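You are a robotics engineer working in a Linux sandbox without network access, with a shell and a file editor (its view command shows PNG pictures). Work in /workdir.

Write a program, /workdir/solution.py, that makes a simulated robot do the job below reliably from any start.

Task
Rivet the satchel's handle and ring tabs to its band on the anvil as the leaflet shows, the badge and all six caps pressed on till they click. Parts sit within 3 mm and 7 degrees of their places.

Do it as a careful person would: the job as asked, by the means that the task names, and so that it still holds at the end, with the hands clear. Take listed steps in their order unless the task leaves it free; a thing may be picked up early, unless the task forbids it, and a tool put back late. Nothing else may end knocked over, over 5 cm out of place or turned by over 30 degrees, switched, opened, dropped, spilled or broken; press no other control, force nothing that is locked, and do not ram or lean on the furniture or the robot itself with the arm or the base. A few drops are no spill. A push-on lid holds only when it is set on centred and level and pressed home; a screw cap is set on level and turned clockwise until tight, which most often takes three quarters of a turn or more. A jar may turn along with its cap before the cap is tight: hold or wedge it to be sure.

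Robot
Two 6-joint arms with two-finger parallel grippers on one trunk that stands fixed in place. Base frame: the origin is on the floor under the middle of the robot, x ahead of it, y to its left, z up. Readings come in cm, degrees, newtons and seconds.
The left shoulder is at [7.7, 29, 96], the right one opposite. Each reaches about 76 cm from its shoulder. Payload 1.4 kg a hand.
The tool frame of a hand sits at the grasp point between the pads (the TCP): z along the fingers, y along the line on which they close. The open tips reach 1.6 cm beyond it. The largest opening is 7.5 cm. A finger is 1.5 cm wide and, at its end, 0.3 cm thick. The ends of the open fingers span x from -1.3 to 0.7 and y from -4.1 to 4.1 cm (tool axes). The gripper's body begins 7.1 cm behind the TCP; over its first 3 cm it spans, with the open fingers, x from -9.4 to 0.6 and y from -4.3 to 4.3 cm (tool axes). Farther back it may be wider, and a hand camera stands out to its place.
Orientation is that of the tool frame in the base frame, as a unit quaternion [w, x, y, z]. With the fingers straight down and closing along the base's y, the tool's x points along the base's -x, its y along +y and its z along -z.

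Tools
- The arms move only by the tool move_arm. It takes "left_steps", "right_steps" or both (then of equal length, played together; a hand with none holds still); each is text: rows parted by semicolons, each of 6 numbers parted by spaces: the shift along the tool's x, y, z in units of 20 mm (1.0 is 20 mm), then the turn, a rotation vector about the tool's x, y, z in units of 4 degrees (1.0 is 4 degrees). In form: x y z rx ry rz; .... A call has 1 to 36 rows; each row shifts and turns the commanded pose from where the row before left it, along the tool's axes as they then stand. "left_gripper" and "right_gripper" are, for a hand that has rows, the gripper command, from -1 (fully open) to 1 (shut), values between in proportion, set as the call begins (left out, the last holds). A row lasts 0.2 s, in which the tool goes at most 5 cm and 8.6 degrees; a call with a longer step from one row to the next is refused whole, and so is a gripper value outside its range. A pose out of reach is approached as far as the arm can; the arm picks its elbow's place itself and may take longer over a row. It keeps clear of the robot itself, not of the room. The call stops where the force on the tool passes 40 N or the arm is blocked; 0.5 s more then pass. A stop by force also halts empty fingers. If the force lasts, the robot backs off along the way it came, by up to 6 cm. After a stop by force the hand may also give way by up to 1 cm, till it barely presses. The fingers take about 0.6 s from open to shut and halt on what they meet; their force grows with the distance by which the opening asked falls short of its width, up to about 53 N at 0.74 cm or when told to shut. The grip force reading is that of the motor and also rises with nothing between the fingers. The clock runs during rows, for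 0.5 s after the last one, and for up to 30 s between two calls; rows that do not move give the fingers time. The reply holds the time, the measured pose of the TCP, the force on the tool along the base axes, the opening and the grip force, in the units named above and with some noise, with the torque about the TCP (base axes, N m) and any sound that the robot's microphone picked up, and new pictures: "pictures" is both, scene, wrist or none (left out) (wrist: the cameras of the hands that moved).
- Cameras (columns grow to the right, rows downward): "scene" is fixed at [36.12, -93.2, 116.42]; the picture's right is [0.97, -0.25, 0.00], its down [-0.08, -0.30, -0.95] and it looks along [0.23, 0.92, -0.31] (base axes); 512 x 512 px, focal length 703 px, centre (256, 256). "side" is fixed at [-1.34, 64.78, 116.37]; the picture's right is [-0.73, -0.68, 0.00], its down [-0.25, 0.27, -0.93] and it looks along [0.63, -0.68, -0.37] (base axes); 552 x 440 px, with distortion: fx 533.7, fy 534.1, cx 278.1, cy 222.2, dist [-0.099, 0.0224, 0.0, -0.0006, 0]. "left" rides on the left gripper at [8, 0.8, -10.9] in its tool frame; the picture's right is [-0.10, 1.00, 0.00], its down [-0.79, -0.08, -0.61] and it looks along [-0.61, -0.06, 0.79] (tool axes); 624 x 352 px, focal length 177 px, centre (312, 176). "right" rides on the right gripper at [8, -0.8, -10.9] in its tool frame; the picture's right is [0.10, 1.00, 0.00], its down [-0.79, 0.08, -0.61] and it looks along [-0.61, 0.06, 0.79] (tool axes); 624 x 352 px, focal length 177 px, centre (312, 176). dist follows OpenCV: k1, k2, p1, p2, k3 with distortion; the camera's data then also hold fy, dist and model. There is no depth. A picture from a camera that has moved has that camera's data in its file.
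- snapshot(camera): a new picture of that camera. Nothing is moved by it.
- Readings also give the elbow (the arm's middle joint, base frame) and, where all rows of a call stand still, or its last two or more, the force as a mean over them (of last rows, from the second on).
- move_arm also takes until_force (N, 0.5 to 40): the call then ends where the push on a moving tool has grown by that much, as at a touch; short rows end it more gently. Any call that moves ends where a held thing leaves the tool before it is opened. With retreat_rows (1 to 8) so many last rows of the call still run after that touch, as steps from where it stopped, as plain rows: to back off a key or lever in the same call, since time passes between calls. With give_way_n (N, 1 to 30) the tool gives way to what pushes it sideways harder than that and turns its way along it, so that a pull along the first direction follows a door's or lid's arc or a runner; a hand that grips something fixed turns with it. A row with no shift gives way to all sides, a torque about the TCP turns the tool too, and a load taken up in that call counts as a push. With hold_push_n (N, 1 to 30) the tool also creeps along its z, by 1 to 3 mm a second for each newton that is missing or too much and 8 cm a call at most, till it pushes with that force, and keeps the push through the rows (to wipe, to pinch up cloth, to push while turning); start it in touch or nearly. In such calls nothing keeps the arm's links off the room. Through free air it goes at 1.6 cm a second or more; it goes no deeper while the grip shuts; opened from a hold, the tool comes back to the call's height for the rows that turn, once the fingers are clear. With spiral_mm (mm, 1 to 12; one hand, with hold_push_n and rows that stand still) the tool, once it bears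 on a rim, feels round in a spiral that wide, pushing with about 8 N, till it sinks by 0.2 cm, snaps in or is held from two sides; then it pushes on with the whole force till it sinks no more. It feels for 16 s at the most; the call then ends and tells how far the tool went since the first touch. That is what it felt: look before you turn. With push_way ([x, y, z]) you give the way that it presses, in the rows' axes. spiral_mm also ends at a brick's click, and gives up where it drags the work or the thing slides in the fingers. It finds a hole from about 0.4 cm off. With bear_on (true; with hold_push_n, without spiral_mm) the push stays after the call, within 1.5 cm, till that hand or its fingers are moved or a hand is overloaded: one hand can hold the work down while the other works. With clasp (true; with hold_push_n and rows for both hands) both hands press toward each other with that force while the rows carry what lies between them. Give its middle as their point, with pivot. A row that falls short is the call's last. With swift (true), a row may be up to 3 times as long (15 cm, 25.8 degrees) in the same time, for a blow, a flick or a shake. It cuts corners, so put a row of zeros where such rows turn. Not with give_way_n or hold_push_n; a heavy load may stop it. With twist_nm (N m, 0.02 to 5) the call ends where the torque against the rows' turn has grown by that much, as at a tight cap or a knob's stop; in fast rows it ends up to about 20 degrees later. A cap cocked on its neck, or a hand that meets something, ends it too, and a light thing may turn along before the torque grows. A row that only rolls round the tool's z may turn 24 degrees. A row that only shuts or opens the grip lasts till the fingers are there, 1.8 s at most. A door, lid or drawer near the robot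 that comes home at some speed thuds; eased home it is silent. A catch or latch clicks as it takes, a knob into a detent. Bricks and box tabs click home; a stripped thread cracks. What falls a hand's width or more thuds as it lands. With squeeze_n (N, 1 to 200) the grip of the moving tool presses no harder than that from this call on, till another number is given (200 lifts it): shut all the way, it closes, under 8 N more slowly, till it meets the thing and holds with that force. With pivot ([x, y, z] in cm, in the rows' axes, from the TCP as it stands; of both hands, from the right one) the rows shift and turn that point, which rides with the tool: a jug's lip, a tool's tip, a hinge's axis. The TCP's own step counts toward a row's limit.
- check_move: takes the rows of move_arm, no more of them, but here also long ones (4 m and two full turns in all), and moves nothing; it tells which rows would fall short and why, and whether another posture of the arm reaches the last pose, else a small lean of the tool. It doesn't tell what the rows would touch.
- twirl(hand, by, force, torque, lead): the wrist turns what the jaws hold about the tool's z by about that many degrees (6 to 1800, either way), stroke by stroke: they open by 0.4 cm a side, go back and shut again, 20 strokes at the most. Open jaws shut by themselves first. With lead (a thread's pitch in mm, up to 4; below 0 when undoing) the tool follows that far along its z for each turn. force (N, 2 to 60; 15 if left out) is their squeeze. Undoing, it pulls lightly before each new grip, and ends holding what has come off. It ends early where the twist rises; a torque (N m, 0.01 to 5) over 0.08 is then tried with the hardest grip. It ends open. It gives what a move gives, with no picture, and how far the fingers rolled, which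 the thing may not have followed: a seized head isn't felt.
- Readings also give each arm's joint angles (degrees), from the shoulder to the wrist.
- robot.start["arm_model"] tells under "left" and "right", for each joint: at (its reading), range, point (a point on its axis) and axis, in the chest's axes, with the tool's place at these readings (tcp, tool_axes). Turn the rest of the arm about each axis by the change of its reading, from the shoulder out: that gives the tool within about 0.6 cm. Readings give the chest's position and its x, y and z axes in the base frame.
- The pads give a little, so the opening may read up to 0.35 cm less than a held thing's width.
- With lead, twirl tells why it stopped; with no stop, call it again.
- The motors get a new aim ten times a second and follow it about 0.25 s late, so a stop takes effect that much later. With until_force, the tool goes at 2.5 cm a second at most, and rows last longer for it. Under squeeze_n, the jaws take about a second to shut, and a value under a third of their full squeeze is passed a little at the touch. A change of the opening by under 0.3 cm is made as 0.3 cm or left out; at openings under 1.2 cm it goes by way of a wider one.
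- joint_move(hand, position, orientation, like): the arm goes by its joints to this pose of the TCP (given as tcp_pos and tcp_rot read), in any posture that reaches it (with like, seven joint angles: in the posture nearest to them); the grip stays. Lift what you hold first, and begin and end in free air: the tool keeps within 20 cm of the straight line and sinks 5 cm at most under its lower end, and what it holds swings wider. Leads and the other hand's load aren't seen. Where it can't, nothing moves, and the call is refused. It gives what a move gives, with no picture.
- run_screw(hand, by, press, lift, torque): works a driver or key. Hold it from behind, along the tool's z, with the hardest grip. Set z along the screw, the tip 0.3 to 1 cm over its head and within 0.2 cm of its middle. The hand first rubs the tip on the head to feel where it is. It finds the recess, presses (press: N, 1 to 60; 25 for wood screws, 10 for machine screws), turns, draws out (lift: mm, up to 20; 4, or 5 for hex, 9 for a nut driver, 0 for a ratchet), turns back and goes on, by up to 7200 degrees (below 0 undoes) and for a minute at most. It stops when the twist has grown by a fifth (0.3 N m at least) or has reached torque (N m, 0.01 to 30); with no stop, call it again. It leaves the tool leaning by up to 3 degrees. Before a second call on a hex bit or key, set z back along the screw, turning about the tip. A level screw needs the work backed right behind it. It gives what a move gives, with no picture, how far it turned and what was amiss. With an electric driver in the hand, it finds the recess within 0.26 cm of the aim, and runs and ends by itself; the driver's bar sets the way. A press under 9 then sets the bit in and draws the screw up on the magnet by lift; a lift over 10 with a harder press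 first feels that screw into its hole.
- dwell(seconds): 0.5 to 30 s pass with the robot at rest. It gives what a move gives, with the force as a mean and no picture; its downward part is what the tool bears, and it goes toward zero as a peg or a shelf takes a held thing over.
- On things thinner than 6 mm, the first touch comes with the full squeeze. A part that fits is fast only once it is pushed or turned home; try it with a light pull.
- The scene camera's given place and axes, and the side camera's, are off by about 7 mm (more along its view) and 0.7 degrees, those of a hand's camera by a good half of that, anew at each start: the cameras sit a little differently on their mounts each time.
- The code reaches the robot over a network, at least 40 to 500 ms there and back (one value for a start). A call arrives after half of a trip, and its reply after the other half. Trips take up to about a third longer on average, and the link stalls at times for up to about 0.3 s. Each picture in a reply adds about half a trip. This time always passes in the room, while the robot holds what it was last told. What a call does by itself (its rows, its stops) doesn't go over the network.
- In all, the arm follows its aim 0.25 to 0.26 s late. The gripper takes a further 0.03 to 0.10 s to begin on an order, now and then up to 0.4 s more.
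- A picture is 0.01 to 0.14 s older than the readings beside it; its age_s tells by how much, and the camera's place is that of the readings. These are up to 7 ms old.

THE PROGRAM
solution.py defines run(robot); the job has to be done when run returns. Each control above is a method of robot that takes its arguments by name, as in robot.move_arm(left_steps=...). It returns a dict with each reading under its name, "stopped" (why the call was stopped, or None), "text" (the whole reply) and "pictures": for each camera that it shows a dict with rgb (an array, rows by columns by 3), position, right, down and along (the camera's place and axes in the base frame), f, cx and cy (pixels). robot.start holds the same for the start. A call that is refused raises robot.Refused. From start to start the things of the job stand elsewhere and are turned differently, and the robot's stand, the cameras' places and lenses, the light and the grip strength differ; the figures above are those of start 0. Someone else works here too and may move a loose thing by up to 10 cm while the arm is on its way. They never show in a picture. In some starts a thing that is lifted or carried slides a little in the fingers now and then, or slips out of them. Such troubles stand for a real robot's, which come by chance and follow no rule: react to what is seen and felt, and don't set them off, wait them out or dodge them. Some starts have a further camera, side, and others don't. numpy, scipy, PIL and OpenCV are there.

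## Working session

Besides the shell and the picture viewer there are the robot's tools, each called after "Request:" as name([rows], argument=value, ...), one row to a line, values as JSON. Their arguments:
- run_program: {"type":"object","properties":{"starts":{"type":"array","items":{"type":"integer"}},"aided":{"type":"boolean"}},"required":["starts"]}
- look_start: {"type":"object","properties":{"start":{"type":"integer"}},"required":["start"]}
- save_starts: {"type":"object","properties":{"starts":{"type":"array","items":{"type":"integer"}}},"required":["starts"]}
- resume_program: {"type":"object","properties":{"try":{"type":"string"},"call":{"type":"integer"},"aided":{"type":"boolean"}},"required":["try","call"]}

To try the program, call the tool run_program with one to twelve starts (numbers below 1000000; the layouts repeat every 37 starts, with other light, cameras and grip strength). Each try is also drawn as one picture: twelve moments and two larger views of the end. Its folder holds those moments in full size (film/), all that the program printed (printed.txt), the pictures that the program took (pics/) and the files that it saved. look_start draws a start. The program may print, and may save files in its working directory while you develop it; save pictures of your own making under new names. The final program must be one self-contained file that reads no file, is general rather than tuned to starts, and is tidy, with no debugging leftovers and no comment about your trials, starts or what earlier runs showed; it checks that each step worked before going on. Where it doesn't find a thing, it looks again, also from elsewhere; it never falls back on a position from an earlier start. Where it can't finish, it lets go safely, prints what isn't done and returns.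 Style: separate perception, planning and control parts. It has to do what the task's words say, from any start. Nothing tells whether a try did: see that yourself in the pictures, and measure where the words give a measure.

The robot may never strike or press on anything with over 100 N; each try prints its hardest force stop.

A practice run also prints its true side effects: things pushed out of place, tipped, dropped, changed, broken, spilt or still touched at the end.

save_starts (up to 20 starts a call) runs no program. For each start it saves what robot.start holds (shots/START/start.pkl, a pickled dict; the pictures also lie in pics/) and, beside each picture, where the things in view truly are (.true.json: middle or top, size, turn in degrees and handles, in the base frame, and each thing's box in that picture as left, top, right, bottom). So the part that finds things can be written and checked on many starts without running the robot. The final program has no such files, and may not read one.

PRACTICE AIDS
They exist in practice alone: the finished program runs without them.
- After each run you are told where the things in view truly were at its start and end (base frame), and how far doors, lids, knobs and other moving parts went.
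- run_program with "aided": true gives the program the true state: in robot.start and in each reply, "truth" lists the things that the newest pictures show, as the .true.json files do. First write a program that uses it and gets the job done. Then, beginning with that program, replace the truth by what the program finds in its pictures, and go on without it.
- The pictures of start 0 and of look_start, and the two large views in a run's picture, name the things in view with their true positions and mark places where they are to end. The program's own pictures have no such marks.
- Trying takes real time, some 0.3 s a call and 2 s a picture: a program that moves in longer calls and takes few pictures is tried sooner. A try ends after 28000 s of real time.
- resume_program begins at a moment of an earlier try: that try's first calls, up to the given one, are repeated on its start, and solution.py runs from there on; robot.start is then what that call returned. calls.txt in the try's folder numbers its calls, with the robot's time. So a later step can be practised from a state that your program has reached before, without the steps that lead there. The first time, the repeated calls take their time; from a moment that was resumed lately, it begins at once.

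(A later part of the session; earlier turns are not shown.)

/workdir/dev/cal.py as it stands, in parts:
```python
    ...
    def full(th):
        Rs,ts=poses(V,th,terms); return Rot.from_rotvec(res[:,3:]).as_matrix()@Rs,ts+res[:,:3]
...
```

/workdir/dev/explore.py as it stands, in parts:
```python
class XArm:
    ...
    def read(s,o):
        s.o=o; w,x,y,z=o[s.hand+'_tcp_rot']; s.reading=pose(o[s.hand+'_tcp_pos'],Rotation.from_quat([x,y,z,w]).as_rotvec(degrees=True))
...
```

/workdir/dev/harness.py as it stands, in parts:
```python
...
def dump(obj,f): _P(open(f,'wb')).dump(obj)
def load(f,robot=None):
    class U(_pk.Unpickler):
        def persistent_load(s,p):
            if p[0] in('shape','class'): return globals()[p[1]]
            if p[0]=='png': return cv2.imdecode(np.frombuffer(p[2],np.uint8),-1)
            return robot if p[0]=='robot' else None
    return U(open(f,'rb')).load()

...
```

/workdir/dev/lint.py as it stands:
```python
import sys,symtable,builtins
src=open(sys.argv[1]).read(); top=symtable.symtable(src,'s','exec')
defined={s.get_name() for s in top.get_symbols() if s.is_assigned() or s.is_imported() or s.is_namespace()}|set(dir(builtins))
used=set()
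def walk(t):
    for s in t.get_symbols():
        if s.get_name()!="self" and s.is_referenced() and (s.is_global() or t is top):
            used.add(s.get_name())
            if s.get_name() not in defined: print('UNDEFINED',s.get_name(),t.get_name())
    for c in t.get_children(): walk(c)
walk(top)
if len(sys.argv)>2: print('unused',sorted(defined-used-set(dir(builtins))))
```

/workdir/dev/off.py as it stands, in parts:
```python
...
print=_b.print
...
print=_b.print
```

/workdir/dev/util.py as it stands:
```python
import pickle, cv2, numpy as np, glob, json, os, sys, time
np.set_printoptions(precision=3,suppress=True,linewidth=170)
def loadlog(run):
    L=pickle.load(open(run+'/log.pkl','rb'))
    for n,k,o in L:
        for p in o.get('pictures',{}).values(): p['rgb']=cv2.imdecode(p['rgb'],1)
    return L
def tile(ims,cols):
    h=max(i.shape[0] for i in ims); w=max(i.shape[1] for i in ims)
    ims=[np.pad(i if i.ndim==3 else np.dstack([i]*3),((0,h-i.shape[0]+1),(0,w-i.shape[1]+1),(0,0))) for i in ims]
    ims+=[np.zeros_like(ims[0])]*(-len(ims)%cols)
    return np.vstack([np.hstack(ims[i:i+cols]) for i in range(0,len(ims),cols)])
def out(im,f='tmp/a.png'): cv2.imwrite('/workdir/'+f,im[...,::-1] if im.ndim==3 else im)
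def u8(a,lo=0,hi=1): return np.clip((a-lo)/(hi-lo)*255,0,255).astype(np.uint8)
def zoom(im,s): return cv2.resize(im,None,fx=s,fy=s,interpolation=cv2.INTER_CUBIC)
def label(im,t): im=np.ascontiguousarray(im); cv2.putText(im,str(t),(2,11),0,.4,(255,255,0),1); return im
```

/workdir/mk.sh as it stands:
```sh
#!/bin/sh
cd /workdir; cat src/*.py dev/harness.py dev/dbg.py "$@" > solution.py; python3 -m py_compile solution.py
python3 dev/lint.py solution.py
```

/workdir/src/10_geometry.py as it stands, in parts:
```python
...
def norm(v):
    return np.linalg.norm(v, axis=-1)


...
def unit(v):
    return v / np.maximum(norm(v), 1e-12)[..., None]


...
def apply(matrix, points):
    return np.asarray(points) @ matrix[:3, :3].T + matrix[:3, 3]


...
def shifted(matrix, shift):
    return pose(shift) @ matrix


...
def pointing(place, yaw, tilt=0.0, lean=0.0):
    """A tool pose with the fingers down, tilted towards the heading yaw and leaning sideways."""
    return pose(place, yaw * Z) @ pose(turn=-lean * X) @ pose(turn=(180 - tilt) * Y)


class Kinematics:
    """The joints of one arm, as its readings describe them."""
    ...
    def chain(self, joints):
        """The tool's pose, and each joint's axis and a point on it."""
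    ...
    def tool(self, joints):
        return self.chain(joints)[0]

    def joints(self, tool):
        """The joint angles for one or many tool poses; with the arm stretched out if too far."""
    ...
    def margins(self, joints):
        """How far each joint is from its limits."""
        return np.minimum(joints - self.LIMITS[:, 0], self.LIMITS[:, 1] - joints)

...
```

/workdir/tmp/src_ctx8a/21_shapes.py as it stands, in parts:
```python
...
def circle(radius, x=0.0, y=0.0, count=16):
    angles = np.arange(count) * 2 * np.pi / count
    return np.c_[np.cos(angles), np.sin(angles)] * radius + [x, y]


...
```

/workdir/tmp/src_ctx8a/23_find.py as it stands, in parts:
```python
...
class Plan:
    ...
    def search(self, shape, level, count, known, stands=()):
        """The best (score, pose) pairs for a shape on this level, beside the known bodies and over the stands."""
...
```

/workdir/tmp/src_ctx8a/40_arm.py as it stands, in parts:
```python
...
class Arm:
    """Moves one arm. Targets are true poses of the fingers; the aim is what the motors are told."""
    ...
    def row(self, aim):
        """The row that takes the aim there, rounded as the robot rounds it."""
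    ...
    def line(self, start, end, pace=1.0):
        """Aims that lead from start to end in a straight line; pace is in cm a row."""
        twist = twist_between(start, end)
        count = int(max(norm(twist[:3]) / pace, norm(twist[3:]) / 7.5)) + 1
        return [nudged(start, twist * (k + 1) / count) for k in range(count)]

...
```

```bash
cd /workdir && grep -A22 "^## 203 " runs/040_start16/log.txt | grep "^right\|^##\|^stop" | cut -c1-200; grep -h "refused" runs/040_start{13,16,4}/dev.txt | cut -c1-170 | sort | uniq -c | sort -rn | head -30; grep -h "^right_joint\|^left_joint" runs/040_start*/log.txt | tr -d '[],' | awk '{s=$3; if (s>58) print int(s/4)*4, int($6/10)*10}' | sort -n | uniq -c
```

```text
## 203 move_arm {'right_gripper': -0.33333333333333326, 'pictures': 'wrist'} 
right_tcp_pos: [20.11, -7.82, 82.11]
right_tcp_rot: [-0.153, 0.874, -0.337, -0.317]
right_ft_force: [-1.1, 0.3, -0.3]
right_ft_torque: [-0.03, -0.01, -0.01]
right_grip_width: 4.98
right_grasp_force: 0.0
right_joint angles: [40.6, 10.5, 0.0, 135.8, 35.9, 48.9, -98.0]
right_elbow: [11.19, -25.6, 122.0]
right joints allow a turn about the tool's z of: [230.0, 0.0]
stops so far: 1
stopped in row 23 (right hand): the arm was blocked (arm near the robot's body); the commanded pose is now the measured one
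      6   refused left left hand would fall short: row 12, 13, 14, 15, 16, 17, 18 (row 12: the arm would meet the robot's body; short by 2.9 cm and 2.0 degrees; another post
      4   refused left left hand would fall short: row 12, 13, 14, 15, 16, 17 (row 12: the arm would meet the robot's body; short by 2.9 cm and 2.0 degrees; another posture 
      2   refused left left hand would fall short: row 2, 3, 4, 5, 6, 7, 8, 9, 10, 11, 12, 13, 14 (row 2: the arm would meet the robot's body; short by 1.7 cm and 5.0 degree
      2   refused left left hand would fall short: row 12, 13, 14, 15, 16 (row 12: the arm would meet the robot's body; short by 2.9 cm and 2.0 degrees; another posture of t
      2   refused left left hand would fall short: row 12, 13, 14 (row 12: the arm would meet the robot's body; short by 0.3 cm and 3.0 degrees; no clear posture reaches the
      1   refused right right hand would fall short: row 9, 10, 11, 12, 13, 14 (row 9: the arm would meet the robot's body; short by 0.9 cm and 13.0 degrees; no clear posture
      1   refused right right hand would fall short: row 14 (row 14: the arm would meet the robot's body; short by 1.2 cm and 0.0 degrees; another posture of the arm reaches 
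      1   refused right right hand would fall short: row 13, 14, 15 (row 13: the arm would meet the robot's body; short by 1.1 cm and 0.0 degrees; another posture of the arm 
      1   refused right right hand would fall short: row 13, 14 (row 13: the arm would meet the robot's body; short by 1.4 cm and 11.0 degrees; no clear posture reaches the l
      1   refused right right hand would fall short: row 13, 14 (row 13: the arm would meet the robot's body; short by 1.3 cm and 11.0 degrees; no clear posture reaches the l
      1   refused right right hand would fall short: row 12, 13, 14 (row 12: the arm would meet the robot's body; short by 1.1 cm and 14.0 degrees; no clear posture reaches t
      1   refused right right hand would fall short: row 12, 13, 14 (row 12: the arm would meet the robot's body; short by 0.8 cm and 8.0 degrees; no clear posture reaches th
      1   refused right right hand would fall short: row 12, 13, 14 (row 12: the arm would meet the robot's body; short by 0.3 cm and 1.0 degrees; no clear posture reaches th
      1   refused left left hand would fall short: row 2, 3, 4, 5, 6, 7, 8, 9, 10, 11, 12, 13, 14 (row 2: the arm would meet the robot's body; short by 1.6 cm and 4.0 degree
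      1   refused left left hand would fall short: row 14 (row 14: the arm would meet the robot's body; short by 1.0 cm and 0.0 degrees; no clear posture reaches the last po
      1   refused left left hand would fall short: row 14 (row 14: the arm would meet the robot's body; short by 0.7 cm and 0.0 degrees; no clear posture reaches the last po
      1   refused left left hand would fall short: row 13, 14 (row 13: the arm would meet the robot's body; short by 1.2 cm and 4.0 degrees; no clear posture reaches the las
      1   refused left left hand would fall short: row 13, 14 (row 13: the arm would meet the robot's body; short by 1.2 cm and 3.0 degrees; no clear posture reaches the las
      1   refused left left hand would fall short: row 13, 14 (row 13: the arm would meet the robot's body; short by 0.4 cm and 3.0 degrees; no clear posture reaches the las
     12 56 110
      1 56 60
      2 56 90
      2 60 10
      2 60 110
      2 60 60
      1 60 90
      2 64 110
```

```bash
cd /workdir && cat > dev/trunk.py <<'EOF'

def run(robot):
    import re
    rng=np.random.default_rng(int(robot.start['right_tcp_pos'][0]*100)); out=[]
    arm=Arm(robot,'right'); K=arm.kinematics; home=arm.aim
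    for n in range(170):
        while True:
            P=pointing((rng.uniform(16,36),rng.uniform(-20,14),rng.uniform(76,88)),rng.uniform(-60,150),rng.uniform(-25,50))
            d=unit(np.array([1,rng.uniform(-1,.3),0]))
            poses=[shifted(P,d*s) for s in np.linspace(12,-6,28)]
            J=K.joints(np.array(poses))
            if K.margins(J).min()>3: break
        js=np.linspace(K.joints(home),J[0],8)[1:]
        poses=[K.tool(j) for j in js]+poses
        arm.aim=home; rows=';'.join(arm.row(p) for p in poses)
        try: t=robot.check_move(right_steps=rows)['text']
        except robot.Refused as e: continue
        m=re.search(r'\(row (\d+): ([^;]*)',t)
        out.append((K.joints(np.array(poses)),m and int(m[1])-1,m and m[2]))
    _pk.dump(out,open('trunk.pkl','wb'))
EOF
./mk.sh dev/trunk.py
```

```text
(no output)
```

Request:
run_program(starts=[0,1], aided=true)

```text
start 0: the program ran to its end; ended at 44 s after 170 calls; force stops 0; side effects: none; picture: runs/041_start0/film.png
truly, at the start (base frame, cm): stiffening strip middle [53.3, 29.8, 76.1], turned 10.0 degrees; leather band middle [54.5, 23.2, 76.2], turned 10.0 degrees; rivet post middle [62.4, -20.1, 74.8], turned 134.0 degrees; rivet post middle [44.4, -18.9, 74.8], turned -88.0 degrees; rivet post middle [56.7, -24.3, 74.4], turned -106.0 degrees; rivet post middle [60.8, -13.7, 74.8], turned -179.0 degrees; rivet post middle [34.7, -8.2, 74.8], turned 99.0 degrees; rivet post middle [66.5, -17.4, 74.8], turned -147.0 degrees; leather handle middle [69.7, 3.1, 76.7], turned 72.0 degrees; ring tab middle [39.9, 12.7, 75.5], turned -160.0 degrees; ring tab middle [57.7, 5.5, 75.5], turned 96.0 degrees; rivet cap middle [69.0, -24.1, 74.5], turned -178.0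 degrees; rivet cap middle [48.4, 8.0, 74.6], turned -87.0 degrees; rivet cap middle [33.7, -24.8, 74.5], turned -141.0 degrees; rivet cap middle [47.6, 2.9, 74.5], turned 72.0 degrees; rivet cap middle [61.2, -6.9, 74.5], turned -24.0 degrees
truly, at the end (base frame, cm): stiffening strip middle [53.3, 29.8, 76.1], turned 10.0 degrees; leather band middle [54.5, 23.2, 76.2], turned 10.0 degrees; rivet post middle [62.4, -20.1, 74.8], turned 134.0 degrees; rivet post middle [44.4, -18.9, 74.8], turned -88.0 degrees; rivet post middle [56.7, -24.3, 74.4], turned -106.0 degrees; rivet post middle [60.8, -13.7, 74.8], turned -179.0 degrees; rivet post middle [34.7, -8.2, 74.8], turned 99.0 degrees; rivet post middle [66.5, -17.4, 74.8], turned -147.0 degrees; leather handle middle [69.7, 3.1, 76.7], turned 72.0 degrees; ring tab middle [39.9, 12.7, 75.5], turned -160.0 degrees; ring tab middle [57.7, 5.5, 75.5], turned 96.0 degrees; rivet cap middle [69.0, -24.1, 74.5], turned -178.0 degrees; rivet cap middle [48.4, 8.0, 74.6], turned -87.0 degrees; rivet cap middle [33.7, -24.8, 74.5], turned -141.0 degrees; rivet cap middle [47.6, 2.9, 74.5], turned 72.0 degrees; rivet cap middle [61.2, -6.9, 74.5], turned -24.0 degrees

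start 1: the program ran to its end; ended at 77 s after 170 calls; force stops 0; side effects: none; picture: runs/041_start1/film.png
truly, at the start (base frame, cm): stiffening strip middle [39.6, 39.3, 76.1], turned -16.0 degrees; leather band middle [37.7, 32.9, 76.2], turned -16.0 degrees; rivet post middle [28.6, -3.8, 74.8], turned -11.0 degrees; rivet post middle [57.0, -7.9, 74.8], turned -157.0 degrees; rivet post middle [40.7, -0.2, 75.6], turned 157.0 degrees; rivet post middle [30.0, -8.4, 74.8], turned 174.0 degrees; rivet post middle [42.1, -17.5, 76.0], turned -40.0 degrees; rivet post middle [33.2, -22.5, 74.8], turned 103.0 degrees; leather handle middle [53.7, 6.5, 76.7], turned -79.0 degrees; ring tab middle [28.2, 14.6, 75.5], turned 175.0 degrees; ring tab middle [36.6, 18.2, 75.5], turned -143.0 degrees; rivet cap middle [55.5, -13.6, 74.5], turned -126.0 degrees; rivet cap middle [25.2, 1.6, 74.5], turned -20.0 degrees; rivet cap middle [25.8, -19.1, 74.5], turned 176.0 degrees; rivet cap middle [36.2, -3.9, 74.6], turned -112.0 degrees; rivet cap middle [50.3, -13.1, 74.5], turned 94.0 degrees
truly, at the end (base frame, cm): stiffening strip middle [39.6, 39.3, 76.1], turned -16.0 degrees; leather band middle [37.7, 32.9, 76.2], turned -16.0 degrees; rivet post middle [28.6, -3.8, 74.8], turned -11.0 degrees; rivet post middle [57.0, -7.9, 74.8], turned -157.0 degrees; rivet post middle [40.7, -0.2, 75.6], turned 157.0 degrees; rivet post middle [30.0, -8.4, 74.8], turned 174.0 degrees; rivet post middle [42.1, -17.5, 76.0], turned -40.0 degrees; rivet post middle [33.2, -22.5, 74.8], turned 103.0 degrees; leather handle middle [53.7, 6.5, 76.7], turned -79.0 degrees; ring tab middle [28.2, 14.6, 75.5], turned 175.0 degrees; ring tab middle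 [36.6, 18.2, 75.5], turned -143.0 degrees; rivet cap middle [55.5, -13.6, 74.5], turned -126.0 degrees; rivet cap middle [25.2, 1.6, 74.5], turned -20.0 degrees; rivet cap middle [25.8, -19.1, 74.5], turned 176.0 degrees; rivet cap middle [36.2, -3.9, 74.6], turned -112.0 degrees; rivet cap middle [50.3, -13.1, 74.5], turned 94.0 degrees
```

```bash
cd /workdir && cat > tmp/a8.py <<'EOF'
exec(open('/workdir/dev/off.py').read())
import pickle,collections
from scipy.optimize import least_squares
D=pickle.load(open('/workdir/runs/041_start0/trunk.pkl','rb'))+pickle.load(open('/workdir/runs/041_start1/trunk.pkl','rb'))
print(collections.Counter(d[2] for d in D))
K=Kinematics('right',[0,0,96])
B=[J[k] for J,k,w in D if w and 'body' in w and k>8]; F=[J[-1] for J,k,w in D if w is None]
print(len(B),len(F))
def pts(j):
    T,a,p=K.chain(j); return np.array([p[2],p[3],p[4],apply(T,(8.8,-.8,-12.2)),apply(T,(-4.4,0,-9)),T[:3,3]])
PB=np.array([pts(j) for j in B]); PF=np.array([pts(j) for j in F])
import PIL.Image
im=np.full((600,1800,3),255,np.uint8)
for c,i in enumerate((1,2,3)):
    for P,col in ((PF,(0,160,0)),(PB,(0,0,255))):
        for p in P[:,i]: cv2.circle(im,(int(c*600+(p[0]+10)*12),int(200-p[1]*12)),3,col,-1)
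    cv2.circle(im,(c*600+120,200),5,(0,0,0),-1)
cv2.imwrite('/workdir/tmp/a.png',im)
pickle.dump((PB,PF,B,F),open('/workdir/tmp/trunk.pkl','wb'))
EOF
python3 tmp/a8.py
```

```text
Counter({"the arm would meet the robot's body": 166, None: 118, 'the arm would meet the other arm': 56})
152 118
```

View /workdir/tmp/a.png

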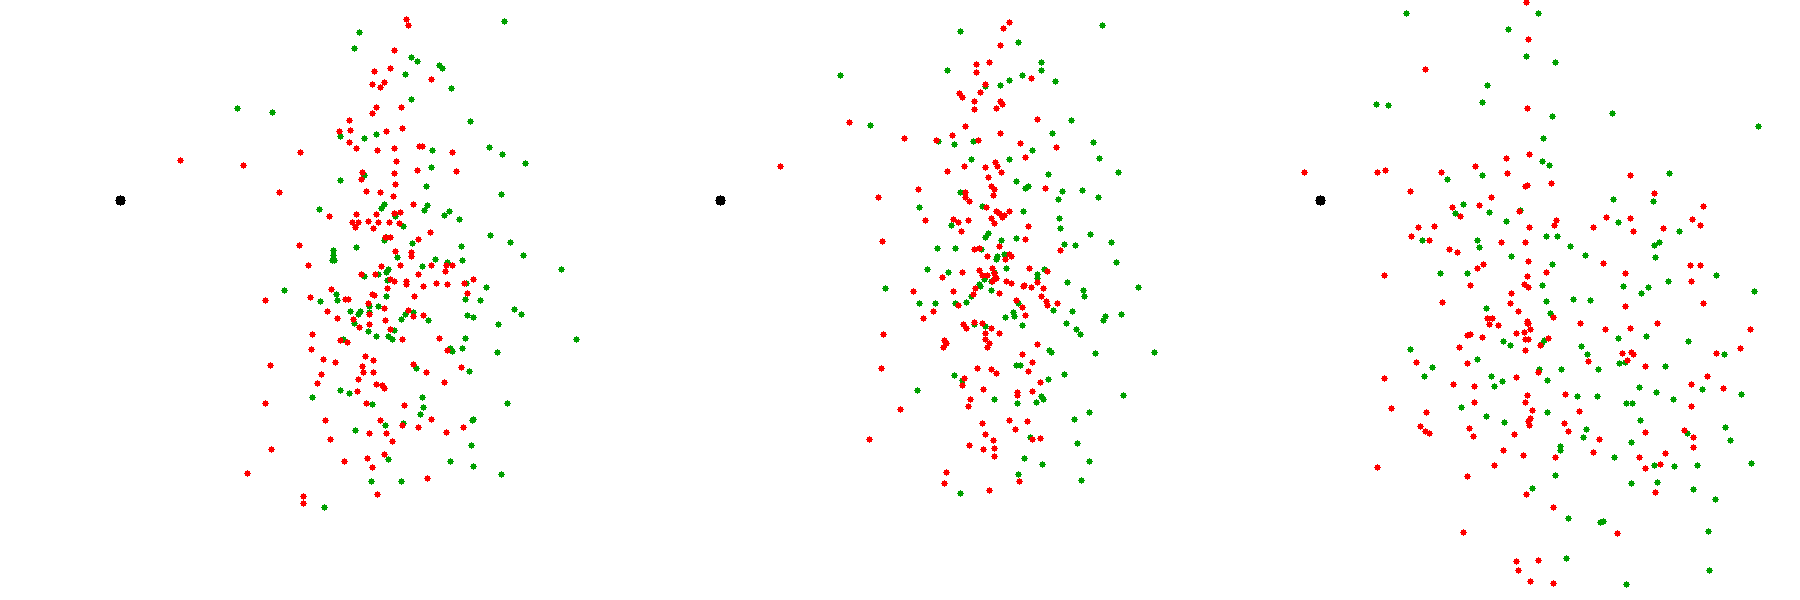

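```bash
cd /workdir && cat > tmp/a9.py <<'EOF'
exec(open('/workdir/dev/off.py').read())
import pickle
PB,PF,B,F=pickle.load(open('/workdir/tmp/trunk.pkl','rb'))
im=np.full((450,1800,3),255,np.uint8)
for c,i in enumerate((1,2,3,4)):
    for P,col in ((PF,(0,160,0)),(PB,(0,0,255))):
        for p in P[:,i]: cv2.circle(im,(int(c*450+p[0]*10),int(1200-p[2]*10)),3,col,-1)
    for x in range(0,45,10): cv2.line(im,(c*450+x*10,0),(c*450+x*10,450),(200,200,200))
for z in range(80,120,10): cv2.line(im,(0,1200-z*10),(1800,1200-z*10),(200,200,200))
cv2.imwrite('/workdir/tmp/a.png',im)
EOF
python3 tmp/a9.py
```

```text
(no output)
```

View /workdir/tmp/a.png

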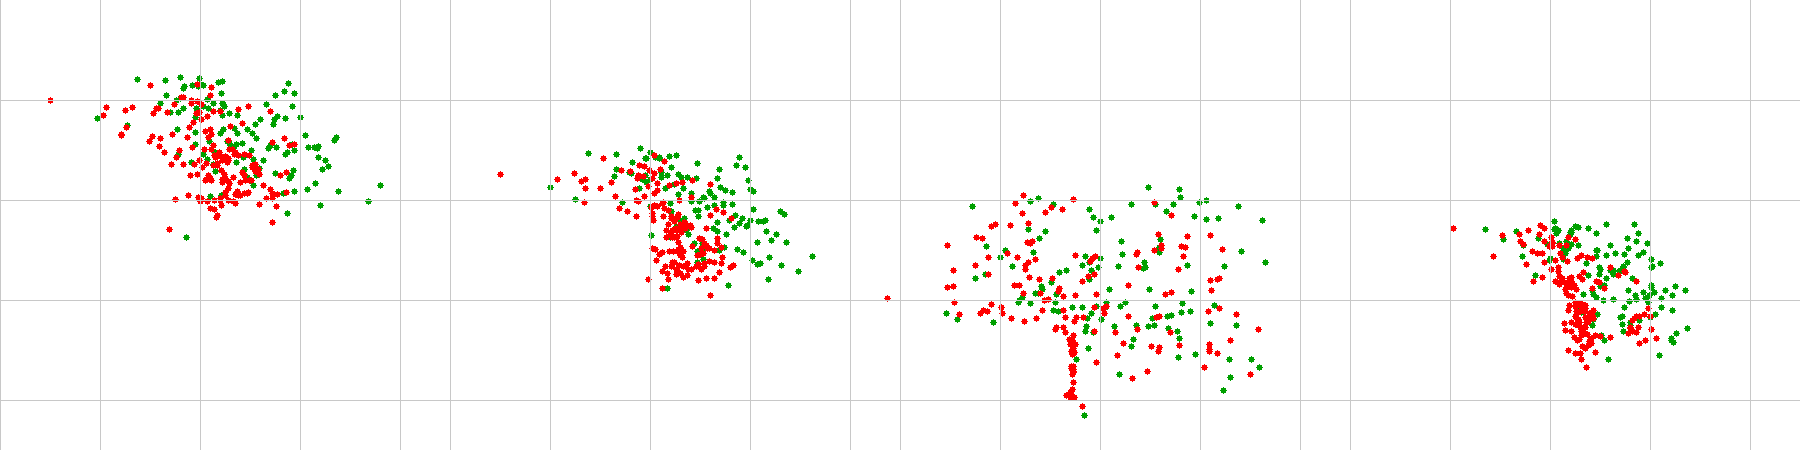

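```bash
cd /workdir && cat > tmp/a9.py <<'EOF'
exec(open('/workdir/dev/off.py').read())
import pickle
from scipy.optimize import least_squares
PB,PF,B,F=pickle.load(open('/workdir/tmp/trunk.pkl','rb'))
K=Kinematics('right',[0,0,96])
TB=np.array([K.tool(j) for j in B]); TF=np.array([K.tool(j) for j in F])
def sd(T,p,r,box):
    q=T[:,:3,:3]@np.array(p,float)+T[:,:3,3]; d=q[:,[0,2]]-box
    return norm(np.maximum(d,0))+np.minimum(d.max(1),0)-r
def model(T,a):
    box=a[:2]
    return np.array([sd(T,(8.8,-.8,-12.2),2,box),sd(T,a[2:5],a[5],box),sd(T,a[6:9],a[9],box)])
def res(a): return np.r_[model(TB,a).min(0)+.3,np.minimum(model(TF,a).min(0),0)]
r=least_squares(res,[15.5,86.5,-4.4,0,-8,7,-4.4,0,0,6],loss='cauchy',f_scale=.4); a=r.x; print(a)
m=model(TB,a); print(np.sort(m.min(0)).round(1),np.bincount(m.argmin(0))); print(np.sort(model(TF,a).min(0))[:10])
for j,d,T in zip(B,m.min(0),TB):
    if d>1.5: print(j.round(),d.round(1),T[:3,3].round())
EOF
python3 tmp/a9.py
```

```text
[15.54 85.74 -4.17 -0.24 -8.32  8.27 -1.05  2.17 -1.41  3.56]
[-2.4 -2.3 -2.3 -1.9 -1.7 -1.5 -1.5 -1.4 -1.3 -1.2 -1.2 -1.2 -1.2 -1.2 -1.1 -1.  -0.9 -0.9 -0.9 -0.9 -0.9 -0.8 -0.7 -0.7 -0.7 -0.7 -0.7 -0.7 -0.7 -0.7 -0.6 -0.6 -0.6 -0.6 -0.6 -0.6 -0.6 -0.6 -0.6
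 -0.6 -0.6 -0.5 -0.5 -0.5 -0.5 -0.5 -0.5 -0.5 -0.5 -0.5 -0.5 -0.5 -0.4 -0.4 -0.4 -0.4 -0.4 -0.4 -0.4 -0.4 -0.4 -0.4 -0.4 -0.4 -0.4 -0.3 -0.3 -0.3 -0.3 -0.3 -0.3 -0.3 -0.3 -0.3 -0.3 -0.3 -0.3 -0.3
 -0.3 -0.3 -0.3 -0.3 -0.2 -0.2 -0.2 -0.2 -0.2 -0.2 -0.2 -0.2 -0.2 -0.2 -0.2 -0.2 -0.2 -0.2 -0.2 -0.2 -0.1 -0.1 -0.1 -0.1 -0.1 -0.1 -0.1 -0.1 -0.1 -0.1 -0.1 -0.1 -0.1 -0.  -0.  -0.  -0.   0.1  0.1
  0.1  0.1  0.1  0.2  0.2  0.2  0.2  0.2  0.3  0.3  0.3  0.3  0.3  0.3  0.3  0.4  0.4  0.4  0.4  0.4  0.4  0.4  0.5  0.5  0.5  0.6  0.7  1.   1.1  1.1  1.1  1.5  1.7  1.9  3.7] [30 77 45]
[-1.23 -0.48 -0.27 -0.09 -0.06 -0.03 -0.03  0.01  0.14  0.34]
[ 30. -34. 159.  21.  89.  -1.] 3.7 [ 24. -20.  86.]
[ 44.  22. 119.  48.  69.  67.] 1.7 [19. -4. 85.]
[ 56.   5. 126.  48.  94.  85.] 1.5 [18. -6. 86.]
[ 71.  28.  97.  61. 109. 109.] 1.9 [19.  4. 86.]
```

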